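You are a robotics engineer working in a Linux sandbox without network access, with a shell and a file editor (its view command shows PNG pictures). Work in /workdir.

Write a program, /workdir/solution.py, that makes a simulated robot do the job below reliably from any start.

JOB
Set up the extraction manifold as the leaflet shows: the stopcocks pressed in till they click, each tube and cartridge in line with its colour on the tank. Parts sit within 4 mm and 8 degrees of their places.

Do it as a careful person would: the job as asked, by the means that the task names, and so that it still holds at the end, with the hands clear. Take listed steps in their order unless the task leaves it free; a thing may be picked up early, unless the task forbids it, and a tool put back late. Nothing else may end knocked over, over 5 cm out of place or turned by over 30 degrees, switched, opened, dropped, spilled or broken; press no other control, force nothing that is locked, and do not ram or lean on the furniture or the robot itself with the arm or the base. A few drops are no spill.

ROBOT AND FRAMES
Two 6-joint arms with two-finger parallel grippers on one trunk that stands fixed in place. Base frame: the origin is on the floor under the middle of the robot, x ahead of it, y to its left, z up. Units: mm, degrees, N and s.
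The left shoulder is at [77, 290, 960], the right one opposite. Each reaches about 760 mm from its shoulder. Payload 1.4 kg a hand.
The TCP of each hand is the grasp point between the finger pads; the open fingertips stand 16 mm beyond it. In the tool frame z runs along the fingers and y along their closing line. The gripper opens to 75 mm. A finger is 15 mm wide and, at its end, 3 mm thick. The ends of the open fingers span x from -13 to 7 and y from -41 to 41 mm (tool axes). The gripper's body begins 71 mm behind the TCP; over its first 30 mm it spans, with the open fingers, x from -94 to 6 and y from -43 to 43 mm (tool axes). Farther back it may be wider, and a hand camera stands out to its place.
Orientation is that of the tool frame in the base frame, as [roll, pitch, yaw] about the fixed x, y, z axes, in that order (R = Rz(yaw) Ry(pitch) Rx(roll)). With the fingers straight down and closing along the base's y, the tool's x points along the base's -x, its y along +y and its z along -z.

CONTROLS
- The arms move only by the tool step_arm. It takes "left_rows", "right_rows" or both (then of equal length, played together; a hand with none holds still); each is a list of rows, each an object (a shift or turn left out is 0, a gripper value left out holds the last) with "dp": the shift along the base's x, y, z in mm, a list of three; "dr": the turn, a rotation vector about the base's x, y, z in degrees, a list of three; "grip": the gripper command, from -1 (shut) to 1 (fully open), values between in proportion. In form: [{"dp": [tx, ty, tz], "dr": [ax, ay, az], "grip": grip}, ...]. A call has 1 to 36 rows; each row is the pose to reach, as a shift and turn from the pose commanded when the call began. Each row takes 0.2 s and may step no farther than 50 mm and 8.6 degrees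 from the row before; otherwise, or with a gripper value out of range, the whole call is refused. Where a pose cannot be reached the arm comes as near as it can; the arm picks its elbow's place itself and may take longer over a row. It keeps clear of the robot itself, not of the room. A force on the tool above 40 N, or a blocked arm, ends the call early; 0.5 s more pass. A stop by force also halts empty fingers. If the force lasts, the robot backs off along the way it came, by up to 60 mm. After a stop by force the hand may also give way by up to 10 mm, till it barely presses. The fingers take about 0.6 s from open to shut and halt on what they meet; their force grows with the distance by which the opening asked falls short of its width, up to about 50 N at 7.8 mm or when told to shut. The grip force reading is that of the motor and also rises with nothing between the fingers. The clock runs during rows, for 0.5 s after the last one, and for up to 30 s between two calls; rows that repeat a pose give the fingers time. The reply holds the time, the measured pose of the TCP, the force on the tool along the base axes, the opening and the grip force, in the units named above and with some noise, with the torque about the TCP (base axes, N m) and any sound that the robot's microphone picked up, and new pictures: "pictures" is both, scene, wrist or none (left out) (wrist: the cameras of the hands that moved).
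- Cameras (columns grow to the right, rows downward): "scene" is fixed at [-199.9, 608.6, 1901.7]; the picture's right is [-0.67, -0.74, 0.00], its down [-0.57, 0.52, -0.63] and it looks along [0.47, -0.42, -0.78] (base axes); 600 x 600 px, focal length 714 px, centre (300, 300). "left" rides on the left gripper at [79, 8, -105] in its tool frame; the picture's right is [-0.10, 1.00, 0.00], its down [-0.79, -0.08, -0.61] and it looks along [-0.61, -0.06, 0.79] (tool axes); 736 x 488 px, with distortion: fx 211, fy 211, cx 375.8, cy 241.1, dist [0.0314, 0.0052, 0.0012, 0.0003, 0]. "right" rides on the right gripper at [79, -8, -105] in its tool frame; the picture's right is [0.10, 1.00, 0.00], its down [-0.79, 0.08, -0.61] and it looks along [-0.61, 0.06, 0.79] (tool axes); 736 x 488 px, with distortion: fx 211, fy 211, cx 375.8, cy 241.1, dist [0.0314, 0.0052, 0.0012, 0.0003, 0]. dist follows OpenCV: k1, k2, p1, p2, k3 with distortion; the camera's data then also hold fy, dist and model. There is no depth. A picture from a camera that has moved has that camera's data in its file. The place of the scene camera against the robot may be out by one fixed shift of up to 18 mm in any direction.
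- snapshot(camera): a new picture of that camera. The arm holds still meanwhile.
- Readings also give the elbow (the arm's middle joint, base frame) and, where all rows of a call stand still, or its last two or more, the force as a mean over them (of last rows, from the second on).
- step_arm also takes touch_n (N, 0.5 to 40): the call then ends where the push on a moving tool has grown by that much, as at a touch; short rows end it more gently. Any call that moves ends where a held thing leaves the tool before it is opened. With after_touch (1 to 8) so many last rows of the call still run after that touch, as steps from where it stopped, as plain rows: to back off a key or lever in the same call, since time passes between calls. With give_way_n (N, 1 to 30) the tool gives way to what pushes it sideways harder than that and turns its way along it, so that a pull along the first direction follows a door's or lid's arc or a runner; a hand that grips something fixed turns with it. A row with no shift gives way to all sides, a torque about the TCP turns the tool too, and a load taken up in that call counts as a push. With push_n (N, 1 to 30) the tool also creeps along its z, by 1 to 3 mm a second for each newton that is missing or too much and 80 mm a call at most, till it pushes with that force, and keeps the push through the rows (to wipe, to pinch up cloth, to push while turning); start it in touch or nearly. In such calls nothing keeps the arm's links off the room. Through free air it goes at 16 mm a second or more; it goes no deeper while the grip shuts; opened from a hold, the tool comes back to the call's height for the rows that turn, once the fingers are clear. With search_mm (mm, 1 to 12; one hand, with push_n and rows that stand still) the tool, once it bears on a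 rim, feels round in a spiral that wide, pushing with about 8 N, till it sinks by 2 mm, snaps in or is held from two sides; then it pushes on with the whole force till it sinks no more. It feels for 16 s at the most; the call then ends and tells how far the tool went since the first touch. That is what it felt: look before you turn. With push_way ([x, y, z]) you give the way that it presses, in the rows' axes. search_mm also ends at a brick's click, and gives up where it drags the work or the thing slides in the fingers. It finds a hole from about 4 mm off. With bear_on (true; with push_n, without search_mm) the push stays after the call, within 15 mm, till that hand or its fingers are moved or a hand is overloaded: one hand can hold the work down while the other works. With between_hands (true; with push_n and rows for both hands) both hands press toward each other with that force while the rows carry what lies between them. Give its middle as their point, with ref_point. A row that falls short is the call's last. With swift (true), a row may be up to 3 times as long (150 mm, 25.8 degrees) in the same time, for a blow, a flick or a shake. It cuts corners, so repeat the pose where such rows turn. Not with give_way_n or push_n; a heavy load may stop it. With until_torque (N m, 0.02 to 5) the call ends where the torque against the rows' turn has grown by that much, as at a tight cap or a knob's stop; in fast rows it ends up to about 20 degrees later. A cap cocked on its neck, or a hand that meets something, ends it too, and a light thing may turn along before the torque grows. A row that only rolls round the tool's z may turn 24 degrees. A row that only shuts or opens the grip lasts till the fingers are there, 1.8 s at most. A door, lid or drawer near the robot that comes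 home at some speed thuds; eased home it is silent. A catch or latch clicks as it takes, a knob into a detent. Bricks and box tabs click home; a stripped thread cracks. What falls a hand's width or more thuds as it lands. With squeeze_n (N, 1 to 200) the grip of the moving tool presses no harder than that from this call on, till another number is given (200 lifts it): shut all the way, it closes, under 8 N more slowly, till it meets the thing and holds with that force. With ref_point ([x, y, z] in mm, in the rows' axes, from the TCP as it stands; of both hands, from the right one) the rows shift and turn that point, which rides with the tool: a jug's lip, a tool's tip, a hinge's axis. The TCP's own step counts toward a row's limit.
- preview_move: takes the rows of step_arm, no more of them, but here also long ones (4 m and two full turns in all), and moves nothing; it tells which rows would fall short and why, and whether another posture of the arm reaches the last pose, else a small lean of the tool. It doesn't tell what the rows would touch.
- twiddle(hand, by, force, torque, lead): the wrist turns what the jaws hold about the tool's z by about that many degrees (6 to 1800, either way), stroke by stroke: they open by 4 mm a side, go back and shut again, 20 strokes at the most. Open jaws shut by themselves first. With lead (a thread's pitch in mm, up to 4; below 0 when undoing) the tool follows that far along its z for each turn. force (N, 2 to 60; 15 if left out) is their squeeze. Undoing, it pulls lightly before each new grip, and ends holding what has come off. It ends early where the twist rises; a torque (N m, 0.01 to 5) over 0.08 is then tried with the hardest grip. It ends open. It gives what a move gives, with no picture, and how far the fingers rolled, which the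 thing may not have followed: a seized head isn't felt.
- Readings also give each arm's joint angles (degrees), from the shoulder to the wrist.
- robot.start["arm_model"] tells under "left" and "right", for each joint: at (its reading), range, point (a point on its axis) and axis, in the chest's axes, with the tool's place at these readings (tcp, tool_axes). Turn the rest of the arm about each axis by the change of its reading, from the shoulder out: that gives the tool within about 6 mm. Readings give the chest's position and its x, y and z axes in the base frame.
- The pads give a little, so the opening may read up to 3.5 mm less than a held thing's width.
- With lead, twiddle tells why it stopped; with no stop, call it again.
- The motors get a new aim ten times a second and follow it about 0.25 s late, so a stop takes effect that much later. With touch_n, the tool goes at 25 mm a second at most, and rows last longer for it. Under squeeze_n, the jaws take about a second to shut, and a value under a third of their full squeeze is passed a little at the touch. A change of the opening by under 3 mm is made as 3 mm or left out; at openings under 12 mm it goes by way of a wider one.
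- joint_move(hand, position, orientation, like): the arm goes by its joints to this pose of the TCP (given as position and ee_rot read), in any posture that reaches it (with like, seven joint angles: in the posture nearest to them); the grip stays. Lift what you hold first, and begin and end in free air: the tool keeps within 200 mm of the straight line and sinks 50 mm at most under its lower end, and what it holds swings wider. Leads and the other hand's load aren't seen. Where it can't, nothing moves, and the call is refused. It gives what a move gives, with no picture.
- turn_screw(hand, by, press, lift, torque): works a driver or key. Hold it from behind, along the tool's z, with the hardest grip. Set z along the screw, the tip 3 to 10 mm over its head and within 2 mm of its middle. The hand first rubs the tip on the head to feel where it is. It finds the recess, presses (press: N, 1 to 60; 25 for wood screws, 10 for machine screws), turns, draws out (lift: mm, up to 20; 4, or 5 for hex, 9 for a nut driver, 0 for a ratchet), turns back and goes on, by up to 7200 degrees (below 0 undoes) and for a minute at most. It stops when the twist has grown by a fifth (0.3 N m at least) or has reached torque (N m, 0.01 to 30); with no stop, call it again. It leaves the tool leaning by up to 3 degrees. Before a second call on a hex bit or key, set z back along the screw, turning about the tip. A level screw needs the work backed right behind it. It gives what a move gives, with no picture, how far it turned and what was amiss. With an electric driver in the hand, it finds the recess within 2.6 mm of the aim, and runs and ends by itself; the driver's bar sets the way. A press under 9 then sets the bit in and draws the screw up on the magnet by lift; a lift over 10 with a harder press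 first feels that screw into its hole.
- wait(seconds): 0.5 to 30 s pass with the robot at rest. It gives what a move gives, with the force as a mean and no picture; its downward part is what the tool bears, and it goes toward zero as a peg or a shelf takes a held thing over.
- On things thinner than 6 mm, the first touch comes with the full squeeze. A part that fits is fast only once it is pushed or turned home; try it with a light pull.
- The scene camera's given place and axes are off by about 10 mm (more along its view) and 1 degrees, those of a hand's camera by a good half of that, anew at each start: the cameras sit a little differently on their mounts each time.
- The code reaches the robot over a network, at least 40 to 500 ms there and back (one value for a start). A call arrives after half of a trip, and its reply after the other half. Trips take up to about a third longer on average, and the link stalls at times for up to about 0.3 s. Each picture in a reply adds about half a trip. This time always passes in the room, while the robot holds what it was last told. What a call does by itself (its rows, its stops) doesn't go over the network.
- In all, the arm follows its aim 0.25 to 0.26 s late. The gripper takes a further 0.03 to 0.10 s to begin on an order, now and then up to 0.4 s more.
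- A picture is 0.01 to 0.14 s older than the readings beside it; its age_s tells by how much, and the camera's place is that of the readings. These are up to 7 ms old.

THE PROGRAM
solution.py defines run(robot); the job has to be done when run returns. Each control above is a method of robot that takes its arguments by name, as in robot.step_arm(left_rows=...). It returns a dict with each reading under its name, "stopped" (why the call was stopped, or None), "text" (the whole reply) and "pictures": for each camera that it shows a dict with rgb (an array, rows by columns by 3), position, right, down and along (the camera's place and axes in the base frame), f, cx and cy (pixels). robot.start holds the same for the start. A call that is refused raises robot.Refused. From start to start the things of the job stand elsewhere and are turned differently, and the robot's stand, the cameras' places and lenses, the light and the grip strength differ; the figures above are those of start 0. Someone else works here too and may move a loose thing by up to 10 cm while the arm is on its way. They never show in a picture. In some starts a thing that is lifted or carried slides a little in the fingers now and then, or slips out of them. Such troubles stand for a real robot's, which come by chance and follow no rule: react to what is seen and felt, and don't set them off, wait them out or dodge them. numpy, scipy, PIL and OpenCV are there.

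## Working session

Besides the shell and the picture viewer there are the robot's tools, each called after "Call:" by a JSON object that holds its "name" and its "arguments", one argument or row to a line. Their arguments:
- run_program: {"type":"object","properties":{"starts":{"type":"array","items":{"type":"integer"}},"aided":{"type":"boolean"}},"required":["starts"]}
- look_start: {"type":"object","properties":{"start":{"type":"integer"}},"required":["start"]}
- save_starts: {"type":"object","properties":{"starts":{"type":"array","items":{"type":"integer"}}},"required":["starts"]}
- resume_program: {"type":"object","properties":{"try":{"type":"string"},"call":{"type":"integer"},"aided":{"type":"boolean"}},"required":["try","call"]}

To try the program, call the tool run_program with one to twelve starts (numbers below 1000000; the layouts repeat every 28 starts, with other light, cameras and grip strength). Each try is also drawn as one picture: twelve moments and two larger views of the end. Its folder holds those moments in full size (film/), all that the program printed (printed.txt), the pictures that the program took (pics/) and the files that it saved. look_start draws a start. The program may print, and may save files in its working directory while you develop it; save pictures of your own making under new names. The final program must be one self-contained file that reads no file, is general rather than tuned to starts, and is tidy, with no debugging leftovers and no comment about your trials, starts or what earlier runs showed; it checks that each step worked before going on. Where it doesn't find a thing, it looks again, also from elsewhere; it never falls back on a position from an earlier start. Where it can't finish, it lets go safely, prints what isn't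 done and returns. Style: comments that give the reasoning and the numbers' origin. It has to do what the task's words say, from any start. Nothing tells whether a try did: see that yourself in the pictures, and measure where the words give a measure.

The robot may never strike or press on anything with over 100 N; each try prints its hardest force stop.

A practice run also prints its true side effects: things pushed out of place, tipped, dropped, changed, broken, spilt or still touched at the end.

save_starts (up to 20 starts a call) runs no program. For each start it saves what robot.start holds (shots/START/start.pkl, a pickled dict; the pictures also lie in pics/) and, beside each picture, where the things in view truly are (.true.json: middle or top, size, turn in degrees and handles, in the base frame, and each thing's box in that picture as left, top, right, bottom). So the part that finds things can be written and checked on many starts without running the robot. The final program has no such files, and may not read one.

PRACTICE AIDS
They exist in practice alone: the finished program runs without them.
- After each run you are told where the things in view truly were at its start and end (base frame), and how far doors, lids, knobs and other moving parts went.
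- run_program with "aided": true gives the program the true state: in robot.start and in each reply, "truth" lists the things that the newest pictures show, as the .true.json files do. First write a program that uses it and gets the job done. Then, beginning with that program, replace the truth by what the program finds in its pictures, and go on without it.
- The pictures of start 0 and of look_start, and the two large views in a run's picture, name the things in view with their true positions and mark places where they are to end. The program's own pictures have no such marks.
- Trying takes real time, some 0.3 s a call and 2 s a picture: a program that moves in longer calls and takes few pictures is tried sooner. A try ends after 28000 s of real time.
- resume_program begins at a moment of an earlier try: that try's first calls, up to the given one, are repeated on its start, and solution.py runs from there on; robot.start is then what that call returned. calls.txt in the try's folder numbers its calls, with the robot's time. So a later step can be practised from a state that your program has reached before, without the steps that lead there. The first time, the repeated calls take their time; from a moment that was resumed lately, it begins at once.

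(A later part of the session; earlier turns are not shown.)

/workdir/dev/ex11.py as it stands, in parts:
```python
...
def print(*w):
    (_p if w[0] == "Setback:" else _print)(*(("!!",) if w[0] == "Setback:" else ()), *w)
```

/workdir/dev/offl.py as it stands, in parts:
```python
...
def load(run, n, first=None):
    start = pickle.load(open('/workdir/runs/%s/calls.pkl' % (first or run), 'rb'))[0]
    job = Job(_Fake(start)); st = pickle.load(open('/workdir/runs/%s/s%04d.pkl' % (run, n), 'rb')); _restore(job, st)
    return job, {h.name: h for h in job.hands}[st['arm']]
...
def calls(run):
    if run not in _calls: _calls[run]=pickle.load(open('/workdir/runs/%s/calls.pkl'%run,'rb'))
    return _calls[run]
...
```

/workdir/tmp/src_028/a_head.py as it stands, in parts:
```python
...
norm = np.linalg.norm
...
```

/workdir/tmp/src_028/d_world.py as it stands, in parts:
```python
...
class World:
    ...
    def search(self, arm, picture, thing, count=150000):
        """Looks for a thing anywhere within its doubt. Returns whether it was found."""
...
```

```bash
cd /workdir; sed -n 300,600p src/f_job.py
```

```text
        if part not in self.stopcocks:
            behind = (out - front)[:3, 3] @ self.tank.pose()[:3, 1]
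            out = pose(-np.clip(behind - 40, 50, 120) * home.base.pose()[:3, 1]) @ out
        return np.array([out, raised(front, out[2, 3] - front[2, 3])])

    def watch(self, hand, part, grasp, seat):
        """Brings the idle hand's camera to where it sees the part's way in, best at right angles to the other camera."""
        stations = [part.pose()] + [raised(T, height) for T in self.detour(part, seat)[1:] for height in (0, 100)]
        stations += [raised(seat.pose(), height) for height in (0, seat.entry + 20)]
        busy = [(shape, T @ grasp) for T in stations for shape in (hand.other.fingers.shape, hand.other.gripper.shape)]
        standing = self.world.obstacles(part, *self.hands)
        place = apply(seat.pose(), (seat.entry + 5) * Z)
        # The place is to lie beside and below the fingers, which fill the middle of the picture.
        distances, sideways, headings, tilts = grid((160, 200, 250, 310), (-0.9, 0, 0.9), range(-60, 16, 15), (20, 35, 50)).T
        spots = distances[:, None] * unit(np.outer(sideways, X) - 0.35 * Y + Z)
        poses = hand_pose((0, 0, 0), hand.side * headings, tilts)
        poses[:, :3, 3] = place - np.einsum("nij,nj->ni", poses[:, :3, :3], apply(hand.lens, spots))
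        cameras = poses @ hand.lens
        eyes = cameras[:, :3, 3]
        other_sight = unit((place - (seat.pose() @ grasp @ hand.other.lens)[:3, 3])[:2])
        costs = distances / 60 + 3 * (unit((place - eyes)[:, :2]) @ other_sight) ** 2
        for shape, T in standing + busy[-2:]:
            costs += 3 * shape.hides(apply(inverse(T), place), apply(inverse(T), eyes), np.zeros(len(eyes)))
        if seat.base is self.tank:
            # The glass does not show, so the labels have to: inside the picture, and from the front.
            labels = apply(inverse(cameras) @ self.tank.pose(), grid(PORTS, [LABEL_Y], [LABEL_Z]))
            facing = (unit(labels) * (inverse(cameras) @ self.tank.pose())[:, None, :3, 1]).sum(2)
            costs -= 8 * ((np.abs(labels[..., :2]) < labels[..., 2:] * (1.5, 0.95)).all(2) * facing.clip(0, 0.7)).mean(1)
        # The hand keeps short of the leaflet behind the tank, above the tank's rim, and to its own side.
        x, y, z = poses[:, :3, 3].T
        free = (x < place[0] + 30) & (z > TABLE + TANK_RIM + 20) & (hand.side * (y - place[1]) > 50)
        free &= hand.slack(poses) > hand.SLACK
        obstacles = standing + busy + [(part.shape, T) for T in stations]
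        costs[~free] = np.inf
        costs[free] += 30 - clearance(poses[free], hand.skin(hand.width), obstacles, 30)
        if free.any():
            hand.travel(poses[costs.argmin()])
        else:
            self.park(hand)

    # ------------------------------------------------------------ handling a part

    def pick(self, hand, part, grasp):
        hand.travel(raised(part.pose() @ grasp, 38), hand.opening(part, part.span(grasp), part.pose() @ grasp))
        self.look([hand], part)
        if part.seat.port is not None and part.colour() != self.tank.colour(part.seat.port):
            part.seat = None
            raise Setback(f"seen from near, the {part.name} is {COLOUR_NAMES[part.colour()]}, unlike its label")
        hand.settle(raised(part.pose() @ grasp, 30), 1.5)
        # Beside a fallen part there is little room, so there the hand feels its way.
        hand.go(raised(part.pose() @ grasp, 1), 6, **({"touch_n": 12} if part.fallen() else {}))
        self.look([hand], part)
        hand.settle(part.pose() @ grasp, 0.8)
        hand.grip(0, squeeze_n=part.squeeze)
        # The pads give by about 1 mm, and a cartridge's barrel is 4 mm thinner than its rim.
        if not 0.6 * part.girth < hand.width < part.girth + 2:
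            hand.let_go(part)
            part.lose()
            raise Setback(f"the fingers have missed the {part.name}")
        base, T = part.parent, part.pose()
        if base is not part.seat.base or part.small and not part.home.base:
            part.home = Seat(base, inverse(base.pose()) @ T, part.home.entry) if base else Seat(None, T, 10)
        part.jolt()
        part.pass_to(hand, T)
        hand.held = part
        self.look([hand])

    def carry(self, hand, seat):
        part = hand.held
        hand.load = part.mass
        hand.go(raised(hand.pose(), 45), 6)
        self.look([hand])
        grasp = inverse(part.pose()) @ hand.pose()
        detour = self.detour(part, seat) @ grasp
        if len(detour) and (hand.slack(between(*detour, 50)) > hand.SLACK).all():
            for goal in detour:
                hand.travel(goal, descend=False)
        hand.travel(raised(seat.pose(), seat.entry + 15) @ grasp)

    def lower(self, hand, T, entry, end, aside=(0, 0)):
        """Lowers the held part to that height over T, steering it as it goes, unless it comes to bear first.

        Till it has entered, it is aimed aside by so many mm."""
        part, lag, height = hand.held, 0, np.inf
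        # A joint that sticks makes up for it at the next step; a lag that lasts is a push, of some 3 N at 6 mm.
        while lag < (6 if height < entry + 3 else 10):
            step = difference(T, part.pose())
            height = -step[2]
            if height < end + 0.7:
                break
            if height > entry - 6:
                step[:2] += aside
            # Short steps where it enters and where it lands: each one also takes out some of the miss sideways.
            stride = min(2.5 if height > entry - 5 else np.clip(height - end - 4, 2.5, 12), height - end + 0.3)
            hand.nudge(part.pose(), np.r_[0.7 * step[:2], -stride, 0.4 * step[3:]])
            lag = max(0, 0.85 * lag + part.pose()[2, 3] - T[2, 3] - height + stride)
        if lag > 3:
            hand.send([np.r_[(lag - 2) * Z, 0, 0, 0]] * 3)
            part.slacken(3)

    def gauge(self, hand, seat):
        """Where the held part is against a seat that it may just have touched."""
        if seat.base:
            seat.base.jolt()
        self.look([hand, hand.other])
        return difference(hand.held.pose(), seat.pose())

    def insert(self, hand, seat, fall, height):
        """Lines the held part up at that height over a seat and lowers it. Returns whether it has gone in.

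        Where it lands on the rim, it goes up and aims anew."""
        part = hand.held
        for attempt in range(6):
            for _ in range(5):
                self.look([hand, hand.other])
                step = difference(raised(seat.pose(), height), part.pose())
                if norm(step[:2]) < 1.5 and abs(step[2]) < 3 and norm(step[3:]) < 1.5:
                    break
                hand.nudge(part.pose(), step)
            # Later attempts feel round in a spiral, in case the pictures mislead the same way each time. It widens to
            # 2 mm for a tip and to 6 mm for the rack or the lid, half as much again as what takes them forgives.
            aside = apply(pose(degrees=137 * attempt * Z), max(attempt - 1, 0) * (0.5 if part.small else 1.5) * X)
            self.lower(hand, seat.pose(), seat.entry, fall + 3, aside[:2])
            miss = self.gauge(hand, seat)
            # A tip has but 0.35 mm of play. The funnel round its hole guides it in once the push outdoes the joints' friction.
            if 5.5 <= miss[2] < seat.entry + 2 < 12 and norm(miss[:2]) < 3.2:
                hand.press(10)
                part.slacken(3)
                miss = self.gauge(hand, seat)
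            # A tip that is as low as that, and over the hole, is in it. Beside the hole it would be 4 mm off or more.
            if miss[2] < fall + 5.5 and norm(miss[:2]) < 3.2 and norm(miss[3:]) < 6:
                self.lower(hand, seat.pose(), seat.entry, fall + 0.8)
                return True
            height = seat.entry + 8
            hand.go(raised(hand.pose(), height - miss[2]), 5)
        return False

    def release(self, hand, seat):
        part = hand.held
        hand.held, hand.load = None, 0
        part.put(seat.base, seat.local, [2 * part.play, 2 * part.play, 1, 0.5, 0.5, 1 if part.clicked else part.twist])
        part.jolt()
        hand.let_go(part)

    def set_down(self, hand, seat):
        """Lowers the held part as it is to a seat's level, or till it bears, and lets go."""
        T = hand.held.pose()
        self.lower(hand, raised(T, seat.pose()[2, 3] - T[2, 3]), 0, 0.8)
        self.release(hand, seat)

    def put_back(self, hand):
        """Takes the held part back to where it was. Should that fail, it is set down on whatever is under it."""
        part, home = hand.held, hand.held.home
        try:
            self.park(hand.other)
            self.carry(hand, home)
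            if part.small:
                self.watch(hand.other, part, inverse(part.pose()) @ hand.pose(), home)
            self.insert(hand, home, 0, home.entry + 8)
        finally:
            if hand.held:
                self.set_down(hand, home)

    # ------------------------------------------------------------ the steps

    def candidates(self, parts, seat):
        """The part that is meant for a seat, or else the free ones that are most like the port's label."""
        free = [part for part in parts if not part.seat]
        if free and seat.port is not None:
            colour = self.tank.colour(seat.port)
            likest = max(free, key=lambda part: unit(part.votes[0])[colour])
            free = [part for part in free if part.colour() == colour] or [likest]
        return [part for part in parts if part.seat is seat] or free

    def misfit(self, part):
        """How a part misses its seat, if it does. The limits leave a fifth of the job's own for the pictures' errors."""
        if not part.found or not part.seat or part.parent is not part.seat.base:
            return "is not in its place"
        miss = difference(part.pose(), part.seat.pose())
        if norm(miss[:3]) > 3.2 or norm(miss[3:]) > 6.4:
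            return f"sits {norm(miss[:3]):.1f} mm and {norm(miss[3:]):.1f} degrees off"

    def flaw(self, part):
        return self.misfit(part) or ("has not clicked" if part in self.stopcocks and not part.clicked else None)

    def set_in(self, parts, seat):
        """One try at a step, from whatever state the last one has left."""
        self.find_lost()
        parts = self.candidates(parts, seat)
        part, hand = parts[0], parts[0].carrier()
        # What has clicked in can be neither shifted nor turned.
        if not self.flaw(part) or part.clicked and not hand:
            return
        if hand:
            grasp = inverse(part.pose()) @ hand.pose()
        else:
            part, hand, grasp = self.plan(parts, seat)
        goal, inside = part.goal, part.sits_in(part.goal)
        # The idle hand comes to watch as soon as the busy one is out of its way, and not while their arms might cross.
        crossing = not inside and (hand.side * part.pose()[1, 3] < -100 or part.small and part.parent not in self.boards)
        if inside:
            self.watch(hand.other, part, grasp, goal)
        elif crossing:
            self.park(hand.other)
        if not hand.held:
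            self.pick(hand, part, grasp)
        if not goal.base:
            self.carry(hand, goal)
            self.set_down(hand, goal)
            part.lose()
            raise Setback(f"the {part.name} had to be laid elsewhere first")
        if crossing:
            self.carry(hand, goal)
            self.watch(hand.other, part, grasp, goal)
        elif not inside:
            self.watch(hand.other, part, grasp, goal)
            self.carry(hand, goal)
        # What only sits askew need not come out of its hole to be set right.
        if not part.clicked and not self.insert(hand, goal, part.fall, part.fall + 4 if inside else goal.entry + 8):
            self.put_back(hand)
            raise Setback(f"the {part.name} does not go in")
        if part in self.stopcocks and goal is seat and not part.clicked:
            hand.press(36)
        self.release(hand, goal)
        self.look([hand, hand.other], part)
        if self.flaw(part):
            raise Setback(f"the {part.name} {self.flaw(part)}")

    def inspect(self):
        """Looks once more at all that stands on the tank."""
        self.park(self.right)
        self.find(self.left, [self.lid] + self.stopcocks + self.cartridges, self.tank.pose()[:2, 3] - 40 * X[:2])

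    def persist(self, action, *arguments):
        for tries_left in reversed(range(10)):
            try:
                return action(*arguments)
            except Setback as setback:
                print("Setback:", setback)
                if not tries_left:
                    raise

    def assemble(self):
        """The leaflet's steps. Each row is filled from its far end, so that the hand does not reach over what stands."""
        self.persist(self.survey)
        self.persist(self.find_lost)
        # The pictures tell only where things are against each other, so the tank's place and heading set the frame.
        self.world.belief.pin(self.tank.slot.start + np.array([0, 1, 5]))
        # Next to the tank's end walls the fingers have no room at full depth; there a tube slides the last bit.
        lower = [([self.rack], Seat(self.tank, pose(TANK_FLOOR * Z), TANK_RIM - TANK_FLOOR, None, (0, 3)))]
        lower += [(self.tubes, Seat(self.rack, pose((x, 0, RACK_FLOOR)), RACK_TOP - RACK_FLOOR, port, (0, 6, 12, 20, 30)))
                  for port, x in enumerate(PORTS)][::-1]
        upper = [([self.lid], Seat(self.tank, pose(LID_SEAT * Z), LID_UNDERSIDE))]
        upper += [(self.stopcocks, Seat(self.lid, pose((x, 0, PORT_TOP - COCK_TIP)), COCK_TIP)) for x in PORTS]
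        # Work on a base may shift it, so the rack is checked again under its tubes, and all on top at the end.
        for step in lower + lower + upper:
            self.persist(self.set_in, *step)
        for port, stopcock in enumerate(sorted(self.stopcocks, key=lambda part: part.seat.local[0, 3])):
            upper.append((self.cartridges, Seat(stopcock, pose((COCK_TOP - CARTRIDGE_TIP) * Z), CARTRIDGE_TIP, port)))
            self.persist(self.set_in, *upper[-1])
        # Mending one thing may upset another, so the last word is a look that finds nothing amiss.
        for _ in range(4):
            self.persist(self.inspect)
            if not any(map(self.flaw, [self.lid] + self.stopcocks + self.cartridges)):
                break
            for step in upper:
                self.persist(self.set_in, *step)

    def finish(self, hand):
        if hand.held:
            self.put_back(hand)
        self.park(hand)

    def report(self):
        for parts in ([self.rack], self.tubes, [self.lid], self.stopcocks, self.cartridges):
            flaws = [flaw for flaw in map(self.flaw, parts) if flaw]
            for flaw in dict.fromkeys(flaws):
                print(f"Not done: {parts[0].name} {flaw} ({flaws.count(flaw)} of {len(parts)})")


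def run(robot):
    job = Job(robot)
    for action in (job.assemble, lambda: job.persist(job.finish, job.right), lambda: job.persist(job.finish, job.left)):
        try:
            action()
        except (Setback, robot.Refused) as trouble:
            print("Given up:", trouble)
    job.report()
```

```bash
cd /workdir/dev; cat debug.py offl.py ex11.py ex12.py ed.py sm.sh rs.sh t51.py
```

```text
# ======== development hooks
import pickle, time, os, traceback, builtins
np.set_printoptions(precision=1, suppress=True, linewidth=200)
_LOG = open("log.txt", "w"); _N = [0]; _T0 = time.time()
def _p(*w):
    builtins.print(_N[0], *[np.round(x, 1) if isinstance(x, (float, np.floating)) else x for x in w], file=_LOG, flush=True)
def print(*w):
    builtins.print(_N[0], *w); _p("!!", *w)
class _Robot:
    def __init__(s, r): s.r = r; s.start = r.start; s.Refused = r.Refused; s.truth = None; s.calls = []
    def __getattr__(s, n):
        def call(**k):
            rep = getattr(s.r, n)(**k); _N[0] += 1
            if rep.get("truth"): s.truth = rep["truth"]
            extra = {a: b for a, b in rep.items() if not a.startswith(("left_", "right_", "chest", "left joints", "right joints", "stops so", "stopped in")) and a not in ("text", "pictures", "truth", "time_s", "taken") and b}
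            if "pictures" not in k or extra:
                h = "left" if "left_rows" in k else "right"; rows = k.get(h + "_rows", [{"dp": [0], "dr": [0]}])
                _p("   ", n[:4], h[0], len(rows), np.array(rows[-1]["dp"]), np.array(rows[-1]["dr"]), {a: b for a, b in k.items() if "rows" not in a} or "", "->", rep[h + "_position"], "F", rep[h + "_force"], "w", rep[h + "_width"], rep[h + "_finger_force"], ("EXTRA", extra) if extra else "")
            s.calls.append((n, k, {a: b for a, b in rep.items() if a != "pictures"}))
            return rep
        return call
def _draw(W, arm, pic, k=2):
    im = cv2.resize((pic.rgb * 0.9).clip(0, 255).astype(np.uint8), None, fx=k, fy=k, interpolation=cv2.INTER_CUBIC)
    for p in W.outlines(arm.camera()[0], pic, [t for t in W.things if t.known()])[2]:
        cv2.circle(im, tuple(int(round(a)) for a in (p + .5) * k - .5), 1, (255, 0, 255), -1)
    return im[::-1, ::-1, ::-1]
_PLAIN = (int, float, bool, str, np.ndarray, np.floating, np.integer, np.bool_, tuple, type(None))
def _state(W):
    ix = lambda p: None if p is None else W.things.index(p) if isinstance(p, Thing) else p.name
    return dict(mean=W.belief.mean.copy(), cov=W.belief.cov[np.triu_indices(len(W.belief.cov))],
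                things=[(ix(t.parent), {k: (v.copy() if isinstance(v, np.ndarray) else v) for k, v in vars(t).items() if k in ("local", "found", "votes", "lying", "clicked", "fall")}) for t in W.things],
                seats=[{k: (ix(getattr(t, k).base), getattr(t, k).local, getattr(t, k).entry) for k in ("home", "seat", "goal") if getattr(t, k, None)} for t in W.things],
                where=[[(ix(p), l, s) for p, l, s in t.whereabouts] for t in W.things],
                arms={t.parent.name: {k: getattr(t.parent, k, None) for k in ("reading", "angles", "width", "load", "greys", "lens", "calibrated", "force")} for t in W.things if t.name == "fingers"})
_picture = Hand.picture
def _picture2(self):
    pic = _picture(self)
    if DEBUG_STATE: st = _state(self.world); st["arm"] = self.name; pickle.dump(st, open("s%04d.pkl" % _N[0], "wb"))
    self._before = self.pose(); self._pic = pic; self._n = _N[0]
    return pic
Hand.picture = _picture2
_look = Hand.look
def _look2(self, *a, **k):
    held = self.other.held or self.held
    h0 = held and inverse(held.parent.pose()) @ held.pose()
    raw = {}; absorb = self.world.absorb
    self.world.absorb = lambda *a, **k: (raw.update(absorb(*a, **k)), dict(raw))[1]
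    try: shares = _look(self, *a, **k); pic = self._pic
    finally: del self.world.absorb
    by = {}
    for t, v in raw.items(): by.setdefault(t.name[:5] + ("B" if "board" in t.name else "") + ("*" if t is held else ""), []).append(v)
    _p("  look", self.name[0], "jump", difference(self.pose(), self._before)[:3], " ".join("%s %.2f" % (n, np.median(v)) for n, v in by.items()))
    if DEBUG_PICS: cv2.imwrite("v%04d.jpg" % _N[0], _draw(self.world, self, pic), [cv2.IMWRITE_JPEG_QUALITY, 75])
    return shares
Hand.look = _look2
def _wrap(cls, name, tell):
    f = getattr(cls, name)
    def g(self, *a, **k):
        r = f(self, *a, **k); _p("*", name, *tell(self, r, *a)); return r
    setattr(cls, name, g)
def _ht(T): return int(round(heading_of(T[:3, 2]))), int(round(np.degrees(np.arccos(-T[2, 2]))))
def _room(job, r, part, seat):
    ob = job.world.obstacles(part, *job.hands); sk = r[0].skin(part.girth + 6)
    return clearance(np.array([part.pose() @ r[1], raised(seat.pose() @ r[1], part.fall)]), sk, ob, 8)
_follow = World.follow
def _follow2(self, part, arms):
    g = pose(part.height * Z); T0 = inverse(part.parent.pose()) @ part.pose() @ g; n = []; fit = self.fit
    self.fit = lambda *a: (n.append(fit(*a)), n[-1])[1]
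    try: _follow(self, part, arms)
    finally: del self.fit
    d = difference(inverse(part.parent.pose()) @ part.pose() @ g, T0)
    _p("  JUMP held" if norm(d[:3]) > 2 or norm(d[3:]) > 2.5 else "  follow", part.name, [tuple(int(v) for v in t.get(part, (0, 0))) for _, t in n[:len(arms)]], d)
    if DEBUG_PICS:
        for arm in arms: cv2.imwrite("v%04d.jpg" % arm._n, _draw(self, arm, arm.last), [cv2.IMWRITE_JPEG_QUALITY, 75])
World.follow = _follow2
_wrap(World, "search", lambda s, r, arm, pic, t, *a: (arm.name[0], t.name, r, t.pose()[:3, 3], heading_of(t.pose()[:3, 0])))
_wrap(Job, "plan", lambda s, r, parts, seat: (r[0].name, s.world.things.index(r[0]), r[1].name, _ht(r[2]), "seat" if r[0].goal is seat else ("turned", int(turn_of(inverse(seat.local) @ r[0].goal.local)[2])) if r[0].goal.base else ("lay", r[0].goal.local[:3, 3], int(heading_of(r[0].goal.local[:3, 2]))), "fall", r[0].fall, "room", _room(s, r[1:], r[0], r[0].goal), "slack", r[1].slack(np.array([r[0].pose() @ r[2], raised(r[0].goal.pose() @ r[2], seat.entry + 10)]))))
_wrap(Hunt, "best", lambda s, r: (len(s.views), r is not None and (r[:3, 3], r[:3, 2].round(2).tolist(), r[:3, 1].round(2).tolist())))
_wrap(Job, "watch", lambda s, r, hand, *a: (hand.name, hand.pose()[:3, 3], _ht(hand.pose())))
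_wrap(Job, "pick", lambda s, r, hand, part, grasp: (part.name, hand.width, difference(part.pose() @ grasp, hand.pose())))
_wrap(Job, "lower", lambda s, r, hand, T, entry, end, *a: (hand.held.name, float(end), difference(hand.held.pose(), T), hand.force))
_wrap(Hand, "press", lambda s, r, most: (s.held.clicked if most > 20 else "feel", max(c[2][s.name + "_force"][2] for c in s.robot.calls[-4:]), s.force))
def _off(s, part): return difference(part.pose(), part.seat.pose()) if part.seat and part.parent is part.seat.base else ""
_wrap(Job, "release", lambda s, r, hand, seat: ("lid", _off(s, s.lid), "rack", _off(s, s.rack), "real %.0f cpu %.0f" % (time.time() - _T0, time.process_time())))
_wrap(Job, "report", lambda s, r: ["\n     %s %s %s" % (p.name, p.pose()[:3, 3], _off(s, p)) for p in s.world.things if isinstance(p, Part)])
DEBUG_PICS = DEBUG_STATE = True
_run = run
def run(robot):
    r = _Robot(robot)
    try: _run(r)
    except Exception: _p(traceback.format_exc()); builtins.print(traceback.format_exc()[-400:])
    finally:
        pickle.dump(({k: v for k, v in robot.start.items()}, r.calls), open("calls.pkl", "wb")); builtins.print("real %.0f" % (time.time() - _T0))
"""Offline helpers: from offl import *"""
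import sys, os, glob, json, pickle, time
_src = "".join(open(f).read() for f in sorted(glob.glob('/workdir/src/*.py'))) + open('/workdir/dev/resume.py').read()
exec(compile(_src, 'all', 'exec'))
np.set_printoptions(precision=2, suppress=True, linewidth=200)
class _Fake:
    def __init__(s, start): s.start = start
def load(run, n, first=None):
    start = pickle.load(open('/workdir/runs/%s/calls.pkl' % (first or run), 'rb'))[0]
    job = Job(_Fake(start)); st = pickle.load(open('/workdir/runs/%s/s%04d.pkl' % (run, n), 'rb')); _restore(job, st)
    return job, {h.name: h for h in job.hands}[st['arm']]
def ht(T): return int(round(heading_of(T[:3, 2]))), int(round(np.degrees(np.arccos(-T[2, 2]))))
from PIL import Image
import functools
@functools.lru_cache(None)
def _files(run):
    f=[f for f in glob.glob('/workdir/runs/%s/pics/*.png'%run) if not os.path.basename(f).startswith('000_')]
    f.sort(key=lambda f:int(os.path.basename(f).split('_')[0])); return f
@functools.lru_cache(None)
def shots(run): return sorted(int(os.path.basename(f)[1:5]) for f in glob.glob('/workdir/runs/%s/s[0-9]*.pkl'%run))
def picdata(run,n):
    if not _files(run):
        arm=pickle.load(open('/workdir/runs/%s/s%04d.pkl'%(run,n),'rb'))['arm']; d=dict(calls(run)[0]['pictures'][arm])
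        d['rgb']=cv2.resize(cv2.imread('/workdir/runs/%s/v%04d.jpg'%(run,n))[::-1,::-1,::-1],None,fx=.5,fy=.5,interpolation=cv2.INTER_AREA)/.9; return d
    f=_files(run)[shots(run).index(n)]; d=json.load(open(f[:-4]+'.json')); d['rgb']=np.array(Image.open(f).convert('RGB')); return d
_calls={}
def calls(run):
    if run not in _calls: _calls[run]=pickle.load(open('/workdir/runs/%s/calls.pkl'%run,'rb'))
    return _calls[run]
def feed(job,run,n):
    """sets both hands' readings from call n (1-based) of the run, without fading twice"""
    rep=calls(run)[1][n-1][2]
    for h in job.hands: h.read(rep); h.fingers.shape=finger_shape(h.width)
def overlay(job,arm,pic,k=2):
    W=job.world; im=cv2.resize((pic.rgb * 0.9).clip(0, 255).astype(np.uint8),None,fx=k,fy=k,interpolation=cv2.INTER_CUBIC)
    for p in W.outlines(arm.camera()[0],pic,[t for t in W.things if t.known()])[2]:
        cv2.circle(im,tuple(int(round(a)) for a in (p+.5)*k-.5),1,(255,0,255),-1)
    return im[::-1,::-1].copy()
def names(sh): 
    by={}
    for t,v in sh.items(): by.setdefault(t.name[:5]+('B' if 'board' in t.name else ''),[]).append(v)
    return ' '.join('%s %.2f'%(n,np.median(v)) for n,v in by.items())


_DROP = [None]
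_send = Hand.send
def _send2(self, steps, width=None, **options):
    part = self.held
    if _DROP[0] is None or not part or not part.small or options: return _send(self, steps, width, **options)
    steps = np.array(steps, float); run = np.cumsum(norm(np.diff(np.vstack([np.zeros(3), steps[:, :3]]), axis=0), axis=1))
    if run[-1] < _DROP[0]:
        _DROP[0] -= run[-1]; return _send(self, steps, width)
    steps = steps[:np.searchsorted(run, _DROP[0]) + 2]; _DROP[0] = None; self.held = None
    rows = [{"dp": s[:3].tolist(), "dr": s[3:].tolist(), "grip": -1 if k < len(steps) - 2 else 2 * (part.girth + 10) / 75 - 1} for k, s in enumerate(steps)]
    self.robot.step_arm(**{self.name + "_rows": rows}); self.grip(part.girth + 10); self.held = part
    _p("* dropped", part.name, self.world.things.index(part), part.pose()[:3, 3])
    self.grip(0)
Hand.send = _send2
def _persist(self, action, *arguments):
    seen = []
    while True:
        try: return action(*arguments)
        except Setback as setback:
            print("Setback:", setback); seen.append(str(setback))
            if seen.count(str(setback)) > 2 or len(seen) > 9: raise
Job.persist = _persist
def _run(robot):
    job = Job(robot); job.persist(job.survey)
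    rng = np.random.default_rng(int(abs(job.tank.pose()[1, 3]) * 1000)); port = int(rng.integers(6)); x = PORTS[port]
    def step(parts, seat, drop):
        _DROP[0] = rng.uniform(50, 520) if drop else None
        try: job.persist(job.set_in, parts, seat); drop and print("RECOVERED", parts[0].name); return True
        except Setback as s:
            print("FAILED", parts[0].name, s)
            for hand in job.hands:
                try: job.finish(hand)
                except Setback as s: print("finish", s)
            for p in parts:
                if p.seat is seat:
                    if not p.found: p.put(None, pose((500, 0, 0)), [.1] * 6); p.found = True
                    p.seat = Seat(None, np.eye(4), 1); bad = p.parent in (job.lid, job.rack)
                    if bad: raise
    step([job.rack], Seat(job.tank, pose(TANK_FLOOR * Z), TANK_RIM - TANK_FLOOR, None, (0, 3)), False)
    step(job.tubes, Seat(job.rack, pose((x, 0, RACK_FLOOR)), RACK_TOP - RACK_FLOOR, port, (0, 6, 12, 20, 30)), True)
    step([job.lid], Seat(job.tank, pose(LID_SEAT * Z), LID_UNDERSIDE), False)
    seat = Seat(job.lid, pose((x, 0, PORT_TOP - COCK_TIP)), COCK_TIP)
    if not step(job.stopcocks, seat, True): step(job.stopcocks, seat, False)
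    for cock in job.stopcocks:
        if cock.seat is seat: step(job.cartridges, Seat(cock, pose((COCK_TOP - CARTRIDGE_TIP) * Z), CARTRIDGE_TIP, port), True)
    for hand in job.hands: job.finish(hand)
_print = print
def print(*w):
    (_p if w[0] == "Setback:" else _print)(*(("!!",) if w[0] == "Setback:" else ()), *w)


def _run(robot):
    job = Job(robot); h = job.right; b = job.cartridge_board
    job.find(h, (b, job.rack, job.tank), (510, -300), 3)
    rng = np.random.default_rng(int(abs(job.tank.pose()[1, 3]) * 1000))
    part = job.cartridges[-1]
    for k in range(56):
        if k % 14 == 0:
            tilt = (40, 60, 45, 55)[k // 14]
            h.travel(raised(part.pose() @ part.grasp(150, tilt), 38), 35); job.look([h])
        x, z = rng.uniform(-11, 3), rng.uniform(-7, 8); sq = int(rng.choice([20, 200]))
        g = hand_pose(74 * Z, 150, tilt) @ pose((-x, 0, -z))
        h.go(part.pose() @ g, 6); h.look(); h.settle(part.pose() @ g, 1.5)
        h.grip(0, squeeze_n=sq); w = h.width; rim = apply(inverse(h.pose()) @ part.pose(), 74 * Z)
        h.go(raised(h.pose(), 14), 6); w2 = h.width
        h.grip(35); n = _N[0] + 1
        pic = h.picture(); _, tally = job.world.fit(h, pic, [part], job.world.belief.mean.copy(), 2) if 0 else (0, {})
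        sh = job.world.absorb(h, pic, [])
        _p("* grip", k, tilt, sq, rim[0], rim[2], w, w2, "share %.2f" % sh.get(part, -1), n)
        if k % 14 == 13: h.go(h.pose() @ pose(-40 * Z), 6)
    job.park(h)
def sub(f,a,b,n=1):
    f='/workdir/'+f; s=open(f).read(); assert s.count(a)>=1,(f,a); assert n==0 or s.count(a)==1,('many',a); open(f,'w').write(s.replace(a,b))
def cut(f,a,b,new):
    """replace from the start of a up to (not including) b"""
    f='/workdir/'+f; s=open(f).read(); i=s.index(a); j=len(s) if b is None else s.index(b,i+1); open(f,'w').write(s[:i]+new+s[j:])
#!/bin/sh
# summary of runs
for d in "$@"; do f=/workdir/runs/$d/log.txt; echo "== $d calls $(tail -25 $f | grep -o '^[0-9]*' | tail -1) jumps $(grep -c 'JUMP . scene' $f)/$(grep JUMP $f | grep -vc scene) lowers $(grep -c '\* lower .* [0-9]*[3-9]\.0 ' $f) $(grep '\* release' $f | tail -1 | sed 's/.*release//')"; grep '!!\|Traceback\|Error' $f | cut -c1-150; grep EXTRA $f | grep -v "snap\|click" | sed 's/ step.*EXTRA//' | cut -c1-170| head -8; done
#!/bin/sh
# recovery summary
for r in "$@"; do echo == $r; grep '\* dropped\|!!\|\* plan\|stopped.: .stopped in row [0-9]* ([a-z]* hand): the [fa]' /workdir/runs/$r/log.txt | grep -v "plan rack\|plan lid\|slipped out\|had to be laid" | sed 's/ fall.*room/ r/; s/ slack.*//; s/Setback: the//; s/array//; s/\* //; s/stopcock/sc/g; s/cartridge/cart/g; s/step\(.\{60\}\).*hand): the/\1/' | cut -c1-130 | uniq | tr '\n' ';' | sed 's/  */ /g'; echo; done
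import pickle,glob,sys,numpy as np,re
rows=[]
for d in sorted(glob.glob('/workdir/runs/0*_start*')):
    if d.split('/')[-1][:3] not in ('020','021','026','028'): continue
    try: st,calls=pickle.load(open(d+'/calls.pkl','rb'))
    except Exception as e: print(d,e); continue
    picks={int(l.split()[0]):l.split()[3] for l in open(d+'/log.txt') if ' * pick ' in l}
    for n,name in picks.items():
        i=n-2
        nm,k,rep=calls[i]; h='left' if 'left_rows' in k else 'right'
        dp=np.array(rep[h+'_position'])-calls[i-1][2][h+'_position']
        rows.append((name,np.linalg.norm(dp),dp.round(1).tolist(),d.split('/')[-1],n,h[0],rep[h+'_width'],calls[i-1][2][h+'_width']))
for name in ('tube','stopcock','cartridge','rack','lid'):
    r=sorted([x for x in rows if x[0]==name],key=lambda x:-x[1]); v=np.array([x[1] for x in r])
    print(name,len(v),np.percentile(v,[50,75,90,97]).round(1))
    for x in r[:6 if name=='stopcock' else 2]: print('   ',x[2:])
```

```bash
cd /workdir/dev; cat resume.py; cat t41.py; ls ../runs; grep -h '\* best\|\* dropped' ../runs/025_start{8,9,10,12,13,14,15}/log.txt | cut -c1-140 | head -80
```

```text
def _restore(job, st):
    W = job.world; n = len(st["mean"]); C = np.zeros((n, n)); C[np.triu_indices(n)] = st["cov"]
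    W.belief.mean, W.belief.cov = st["mean"].copy(), C + C.T - np.diag(np.diag(C))
    hands = {h.name: h for h in job.hands}
    for t, row in zip(W.things, st["things"]):
        p, d = row if len(row) == 2 else (row[0], dict(local=row[1], found=row[2], votes=row[3]))
        t.parent = None if p is None else hands[p] if isinstance(p, str) else W.things[p]
        vars(t).update(d)
        if isinstance(t, Part) and isinstance(p, str): hands[p].held = t
    th = lambda i: None if i is None else W.things[i]
    for t, seats, where in zip(W.things, st.get("seats", []), st.get("where", [])):
        t.whereabouts = [(th(p), l, s) for p, l, s in where]
        if "home" in seats: t.home = Seat(th(seats["home"][0]), *seats["home"][1:])
        if "seat" in seats: t.seat = t.goal = Seat(th(seats["seat"][0]), *seats["seat"][1:])
    for name, d in st["arms"].items():
        hands[name].calibrated = True
        for k, v in d.items():
            if v is not None: setattr(hands[name], k, v)
        hands[name].fingers.shape = finger_shape(hands[name].width)
def _resumed(robot, tries):
    """tries: list of (first folder, state file); picks the one whose reading fits."""
    best = None
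    for first, state in tries:
        st = pickle.load(open("/workdir/runs/" + state, "rb"))
        if "left_position" not in robot.start: best = (0, first, st); break
        d = sum(norm(st["arms"][h]["reading"][:3, 3] - robot.start[h + "_position"]) for h in ("left", "right"))
        if best is None or d < best[0]: best = (d, first, st)
    _p("resumed", best[:2])
    robot.start = pickle.load(open("/workdir/runs/" + best[1] + "/calls.pkl", "rb"))[0]
    job = Job(robot); _restore(job, best[2]); return job
"""kinematic dry run of the whole job: t41.py layouts"""
from lay import *
LOG=[]
def _go(self,goal,pace=25,width=None,**k):
    goal=self.eased(goal); way=between(self.pose(),goal,25); a,miss=self.solve(way)
    if self.held: LOG.append((self.held.pose()[:3,3],(goal@inverse(self.pose())@self.held.pose())[:3,3],miss.max(),a,clearance(raised(between(self.pose(),goal,10),500),self.skin(self.width),[(t.shape,raised(t.pose(),500)) for t in (self.other.fingers,self.other.gripper)],40).min()))
    self.angles=a[-1]; self.reading=inverse(self.error(a[-1:]))[0]@goal
    if width is not None: self.width=width; self.fingers.shape=finger_shape(width)
Hand.go=_go
Hand.settle=lambda s,g,w:s.go(g)
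def _grip(s,w,**k): s.width=w or s.part_girth; s.fingers.shape=finger_shape(s.width)
Hand.grip=_grip
def _press(s,m): s.held.clicked=True
Hand.press=_press
Job.look=lambda s,*a:None
def _insert(s,hand,seat,fall,h): hand.go(raised(seat.pose(),fall)@inverse(hand.held.pose())@hand.pose()); return True
Job.insert=_insert
_pick=Job.pick
def _pick2(s,hand,part,g): hand.part_girth=part.girth-1; _pick(s,hand,part,g)
Job.pick=_pick2
_carry=Job.carry; OUT=[]
def _carry2(s,hand,seat):
    LOG.clear(); _carry(s,hand,seat); p=hand.held
    long=max(LOG,key=lambda l:norm((l[1]-l[0])[:2])); a=np.vstack([l[3] for l in LOG])
    OUT.append('%s%s%.0f/%.0f r%.0f%s'%(p.name[0],hand.name[0].upper(),long[0][2]-TABLE,max(l[1][2] for l in LOG)-TABLE,min(l[4] for l in LOG),' MISS%.0f'%max(l[2] for l in LOG) if max(l[2] for l in LOG)>1 else ''))
    if VERB: print(OUT[-1],[l[1].round().astype(int).tolist() for l in LOG],a.min(0).round(),a.max(0).round())
Job.carry=_carry2; VERB=0
def sim(n):
    job,cols=layout(n); OUT.clear()
    for name,parts in (('tube',job.tubes),('cartridge',job.cartridges)):
        for k,i in enumerate(cols[name]): parts[i].votes[0,k//2]=1
    for k in range(6): job.tank.votes[k,k//2]=1
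    job.survey=job.inspect=lambda:None
    for h in job.hands: job.park(h)
    try: job.assemble()
    except Setback as e: OUT.append('FAIL')
    print('%2d'%n,'|'.join(OUT[1:7]+OUT[8:]),flush=True)
if __name__=='__main__':
    VERB='v' in sys.argv
    for n in sys.argv[1:]:
        if n!='v': t=time.time(); sim(int(n))
    print('%.0fs'%(time.time()-t))
020_start58
020_start60
020_start62
020_start65
020_start68
020_start71
020_start72
020_start73
020_start74
020_start76
020_start77
020_start83
021_start112
021_start113
021_start115
021_start116
021_start117
021_start119
021_start120
021_start121
021_start122
021_start123
021_start124
021_start130
024_start0
024_start1
024_start2
024_start3
024_start4
024_start5
024_start6
024_start7
025_start10
025_start11
025_start12
025_start13
025_start14
025_start15
025_start8
025_start9
026_start140
026_start141
026_start142
026_start143
026_start144
026_start145
026_start152
026_start154
026_start156
026_start160
026_start162
026_start165
027_start0
027_start1
027_start3
027_start4
027_start5
027_start7
028_start200
028_start201
028_start202
028_start203
028_start204
028_start205
028_start206
028_start207
028_start208
028_start209
028_start210
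028_start211
90 * dropped tube 12 [436.7 119.1 796.5]
98 * best 3 (array([428.2, 148.1, 743.9]), [-0.57, -0.82, 0.03], [0.58, -0.38, 0.72])
202 * dropped stopcock 15 [424.   21.8 798.1]
210 * best 3 False
212 * best 4 False
214 * best 5 False
216 * best 6 False
218 * best 7 False
220 * best 8 (array([468.4,  72.3, 738.4]), [-0.52, -0.62, 0.59], [-0.73, -0.04, -0.68])
227 * best 3 False
229 * best 4 False
231 * best 5 False
233 * best 6 False
235 * best 7 False
243 * best 3 False
245 * best 4 False
248 * best 5 (array([469. ,  68. , 735.7]), [-0.55, -0.45, 0.71], [-0.8, 0.02, -0.6])
250 * best 6 False
260 * best 3 False
268 * best 3 False
270 * best 4 False
272 * best 5 (array([470.9,  72. , 736.4]), [-0.53, -0.53, 0.66], [-0.78, 0.01, -0.62])
275 * best 6 False
302 * best 3 False
346 * best 3 False
427 * dropped cartridge 21 [ 411.5 -150.4  799.5]
435 * best 3 (array([ 432.5, -156.4,  782.5]), [0.79, -0.2, 0.58], [-0.61, -0.22, 0.76])
502 * best 3 (array([439.5, -70.6, 750.7]), [-0.25, -0.97, 0.03], [-0.14, 0.07, 0.99])
83 * dropped tube 12 [475.5 118.  887.2]
91 * best 3 (array([541. ,  39. , 744.1]), [0.26, 0.97, 0.0], [-0.89, 0.24, -0.39])
93 * best 4 (array([541.4,  25.4, 744.1]), [0.18, 0.98, 0.0], [0.98, -0.18, 0.11])
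95 * best 5 (array([537.6,  30.6, 744.7]), [0.26, 0.97, -0.0], [0.35, -0.09, 0.93])
98 * best 6 (array([533.7,  28.3, 745.2]), [0.28, 0.96, -0.0], [-0.96, 0.28, 0.02])
100 * best 7 (array([534.4,  33.9, 745.3]), [0.31, 0.95, -0.01], [0.77, -0.24, 0.59])
102 * best 8 (array([518.7,  28.3, 758.9]), [0.31, 0.95, -0.01], [0.67, -0.21, 0.71])
104 * best 9 (array([544.3,  30.1, 744.1]), [0.2, 0.98, 0.01], [0.71, -0.14, -0.69])
116 * best 3 (array([482.3, 115.6, 740.5]), [-0.05, -0.0, 1.0], [-0.32, 0.95, -0.02])
164 * best 3 (array([464.6,  89.3, 744.4]), [-0.68, -0.73, 0.03], [0.7, -0.67, -0.25])
263 * dropped stopcock 15 [478.  118.2 798.9]
270 * best 3 (array([407.5,  63.3, 743.5]), [0.4, 0.92, 0.02], [-0.9, 0.39, 0.19])
272 * best 4 (array([407.8,  64. , 743.9]), [0.43, 0.9, 0.01], [-0.85, 0.41, 0.33])
274 * best 5 (array([406.4,  64.2, 744.9]), [0.45, 0.89, -0.02], [-0.86, 0.44, 0.25])
392 * dropped cartridge 21 [ 399.3 -132.5  801.2]
400 * best 3 (array([ 379.6, -175.5,  751.9]), [0.71, 0.04, 0.7], [-0.06, -0.99, 0.11])
91 * dropped tube 14 [445.   39.4 810.1]
99 * best 3 (array([515.7,  19.8, 745.1]), [-0.04, 1.0, 0.0], [-0.19, -0.01, 0.98])
101 * best 4 (array([515.5, 163.7, 744.9]), [-0.08, -1.0, 0.0], [0.83, -0.06, 0.55])
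103 * best 5 (array([515.3,  10.3, 745. ]), [-0.08, 1.0, 0.0], [-0.4, -0.03, 0.91])
105 * best 6 (array([505.7,  16.9, 758.6]), [-0.09, 1.0, -0.0], [0.96, 0.09, -0.28])
107 * best 7 (array([517.9,   5.4, 744. ]), [-0.07, 1.0, -0.0], [0.72, 0.05, 0.69])
109 * best 8 (array([521. ,   6.7, 745.2]), [-0.13, 0.99, -0.01], [0.97, 0.13, 0.22])
129 * best 3 (array([501.1,  10.7, 760.5]), [-0.09, 1.0, 0.01], [-0.63, -0.06, 0.78])
136 * best 3 (array([465.5,  21.1, 835.8]), [-0.04, 0.88, -0.48], [-0.96, -0.17, -0.23])
143 * best 3 (array([441.7,  14. , 853.3]), [0.16, 0.8, -0.58], [-0.45, 0.58, 0.68])
150 * best 3 (array([463.9,  21.8, 838.4]), [-0.03, 0.86, -0.51], [-0.97, 0.11, 0.23])
206 * dropped stopcock 15 [434.2 -47.9 796.7]
214 * best 3 (array([429.8, -64.7, 745.9]), [-0.95, -0.3, -0.01], [-0.3, 0.93, 0.21])
350 * dropped cartridge 22 [ 439.4 -179.2  802.7]
358 * best 3 (array([ 436.3, -229.3,  747. ]), [0.59, 0.08, 0.8], [0.0, 0.99, -0.11])
105 * dropped tube 14 [474.1 177.9 809.3]
113 * best 3 (array([463.9, 183.4, 746.3]), [-0.9, -0.43, 0.03], [0.41, -0.85, 0.33])
255 * dropped stopcock 17 [459.3  12.  904.3]
264 * best 3 (array([362.5,  22.3, 746.2]), [1.0, -0.08, -0.04], [-0.07, -0.96, 0.28])
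266 * best 4 (array([361.5,  22.7, 747.3]), [1.0, -0.08, -0.01], [-0.07, -0.93, 0.37])
517 * dropped cartridge 25 [489.  -10.7 843.5]
525 * best 3 (array([514.2, -53.9, 744. ]), [-0.14, 0.99, 0.01], [0.92, 0.13, 0.38])
82 * dropped tube 14 [480.4 261.7 803. ]
90 * best 3 (array([407. , 259.7, 793.9]), [1.0, 0.03, -0.02], [0.03, -1.0, -0.05])
92 * best 4 (array([403.6, 262.1, 797. ]), [1.0, 0.01, -0.02], [0.0, -0.97, -0.26])
94 * best 5 (array([403.9, 261.5, 792.3]), [1.0, 0.03, 0.01], [-0.0, -0.15, 0.99])
125 * best 3 (array([388.7, 248.4, 794.4]), [0.99, 0.12, -0.03], [0.1, -0.6, 0.8])
151 * best 3 (array([390.4, 258.5, 790. ]), [1.0, 0.06, 0.0], [0.05, -0.85, 0.53])
176 * best 3 (array([409.5, 276. , 836.6]), [0.84, -0.11, -0.54], [0.45, -0.42, 0.79])
245 * dropped stopcock 15 [487.3 -44.7 907. ]
253 * best 3 (array([372.8, -25.9, 744.9]), [-0.85, -0.52, 0.01], [-0.5, 0.82, 0.27])
255 * best 4 (array([372.5, -25.7, 746.3]), [-0.86, -0.51, 0.01], [-0.5, 0.83, 0.26])
257 * best 5 (array([372.7, -25.8, 744. ]), [-0.84, -0.54, 0.01], [-0.5, 0.78, 0.38])
429 * dropped cartridge 22 [508.9 -45.6 924.3]
437 * best 3 (array([484.3, -29.7, 744.1]), [-0.58, 0.82, 0.02], [-0.43, -0.33, 0.84])
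89 * dropped tube 14 [415.1  -2.9 807.4]
```

```bash
cd /workdir/dev; export OMP_NUM_THREADS=1 OPENBLAS_NUM_THREADS=1; cat > t52.py <<'E'
import pickle,glob,sys,numpy as np,re
rows=[]
for d in sorted(glob.glob('/workdir/runs/0*_start*')):
    if d.split('/')[-1][:3] not in ('020','021','026','028'): continue
    try: st,calls=pickle.load(open(d+'/calls.pkl','rb'))
    except Exception as e: continue
    plan=None
    for l in open(d+'/log.txt'):
        if ' * plan stopcock' in l: plan=re.search(r'(left|right) \((-?\d+), (\d+)\) (\S+)',l).groups()
        if ' * pick stopcock' in l:
            n=int(l.split()[0]); i=n-2; nm,k,rep=calls[i]; h='left' if 'left_rows' in k else 'right'
            from scipy.spatial.transform import Rotation as R
            Rm=R.from_euler('xyz',rep[h+'_ee_rot'],degrees=True).as_matrix()
            dp=np.array(rep[h+'_position'])-calls[i-1][2][h+'_position']
            df=np.array(rep[h+'_force'])-calls[i-1][2][h+'_force']
            rows.append((np.linalg.norm(dp),(dp@Rm).round(1).tolist(),(df@Rm).round(1).tolist(),d.split('/')[-1],n,plan[0][0],int(plan[1]),int(plan[2]),rep[h+'_width'],calls[i-1][2][h+'_width'],l[l.index('['):].strip()))
rows.sort(key=lambda r:-r[0])
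for r in rows[:14]: print('%.1f'%r[0],*r[1:])
import collections
by=collections.defaultdict(list)
for r in rows: by[r[6]].append(r[0])
for k in sorted(by): print(k,len(by[k]),np.percentile(by[k],[50,90,100]).round(1))
by=collections.defaultdict(list)
for r in rows: by[r[7]].append(r[0])
for k in sorted(by): print('tilt',k,len(by[k]),np.percentile(by[k],[50,90,100]).round(1))
E
python t52.py; grep -n -B12 -A10 '^48[5-9] \* pick\|^47[0-9] \* pick' ../runs/028_start209/log.txt | cut -c1-220 | head -60
```

```text
4.9 [-4.8, -0.3, 1.3] [-1.7, 0.1, 0.3] 028_start209 443 r 110 50 11.1 30.0 [-4.  -2.  -4.3 -0.6  0.6  1.2]
3.9 [-3.2, -0.0, -2.3] [3.5, -0.2, -4.5] 020_start62 482 l 70 30 11.2 26.2 [-1.2  0.  -2.7 -0.2  0.5  0.1]
3.5 [-2.9, -0.0, -2.1] [6.0, 1.1, -1.5] 020_start76 545 l 90 30 11.6 26.4 [-0.5  0.5 -0.4 -0.3  0.2 -4.7]
3.2 [-1.1, 3.0, 0.1] [-1.5, 2.3, -0.3] 028_start205 861 r -150 120 11.0 28.1 [ -0.9   0.3 -10.3  -0.7   0.2   0.1]
3.0 [2.1, 1.4, 1.6] [-1.6, -1.0, -0.1] 021_start119 505 l 70 20 11.6 25.3 [ 1.5 -0.5  1.3 -0.  -0.6 -0.7]
2.9 [2.6, -1.0, 1.0] [1.1, 0.2, 0.0] 021_start117 368 l 50 30 11.2 26.1 [  1.8  -0.6   1.7  -0.8  -0.7 -10.4]
2.6 [-2.6, 0.2, 0.0] [0.5, -1.8, 1.4] 028_start207 504 r 110 55 10.8 27.9 [-3.2  0.2 -0.4 -5.5  9.7 -6.6]
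2.6 [-0.5, -0.2, -2.5] [1.7, 0.8, -2.2] 020_start73 480 l 80 25 11.2 26.2 [ 0.7 -1.  -1.2  0.8  1.1  0.4]
2.5 [-2.3, -0.9, 0.4] [-0.8, 1.0, -2.4] 028_start211 567 r 110 45 11.4 28.4 [-1.8 -1.  -0.8 -0.3  0.7 -1.5]
2.3 [-1.8, -0.5, -1.3] [3.5, 1.6, -3.3] 021_start120 374 l 60 30 11.1 26.4 [-0.1 -0.   0.3  0.2  0.2  1.1]
2.3 [-2.2, -0.3, -0.2] [0.2, 3.1, -1.6] 021_start121 417 l 70 50 11.1 28.2 [-0.6  0.   0.8  0.1  0.3  0.6]
2.1 [-2.0, -0.6, 0.2] [0.9, 0.7, -2.1] 021_start121 619 r 110 35 11.2 25.3 [-1.6 -0.  -0.4  0.  -0.2 -4. ]
2.0 [-2.0, 0.3, 0.5] [-0.2, -2.2, 2.3] 021_start121 462 r 120 55 10.9 25.9 [-1.1 -0.2 -0.9 -0.2  0.2 -1.8]
2.0 [-1.7, -1.1, -0.4] [-1.2, -1.3, -0.8] 028_start204 508 l 70 40 11.5 28.1 [-1.3  0.6 -0.6  0.1  0.3  5.7]
-160 1 [0.9 0.9 0.9]
-150 1 [3.2 3.2 3.2]
-140 1 [1.4 1.4 1.4]
40 5 [0.3 1.5 1.7]
50 19 [1.  2.  2.9]
60 32 [0.7 1.6 2.3]
70 46 [0.6 1.7 3.9]
80 3 [0.7 2.2 2.6]
90 20 [0.8 1.8 3.5]
100 48 [0.8 1.3 1.6]
110 87 [0.8 1.4 4.9]
120 46 [0.6 1.4 2. ]
130 2 [0.7 1.  1.1]
tilt 20 12 [0.9 2.  3. ]
tilt 25 6 [1.  1.8 2.6]
tilt 30 54 [0.7 1.9 3.9]
tilt 35 61 [0.8 1.5 2.1]
tilt 40 73 [0.8 1.3 2. ]
tilt 45 41 [0.8 1.5 2.5]
tilt 50 25 [0.7 1.3 4.9]
tilt 55 36 [0.7 1.4 2.6]
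tilt 60 1 [0.9 0.9 0.9]
tilt 75 1 [1.4 1.4 1.4]
tilt 120 1 [3.2 3.2 3.2]
```

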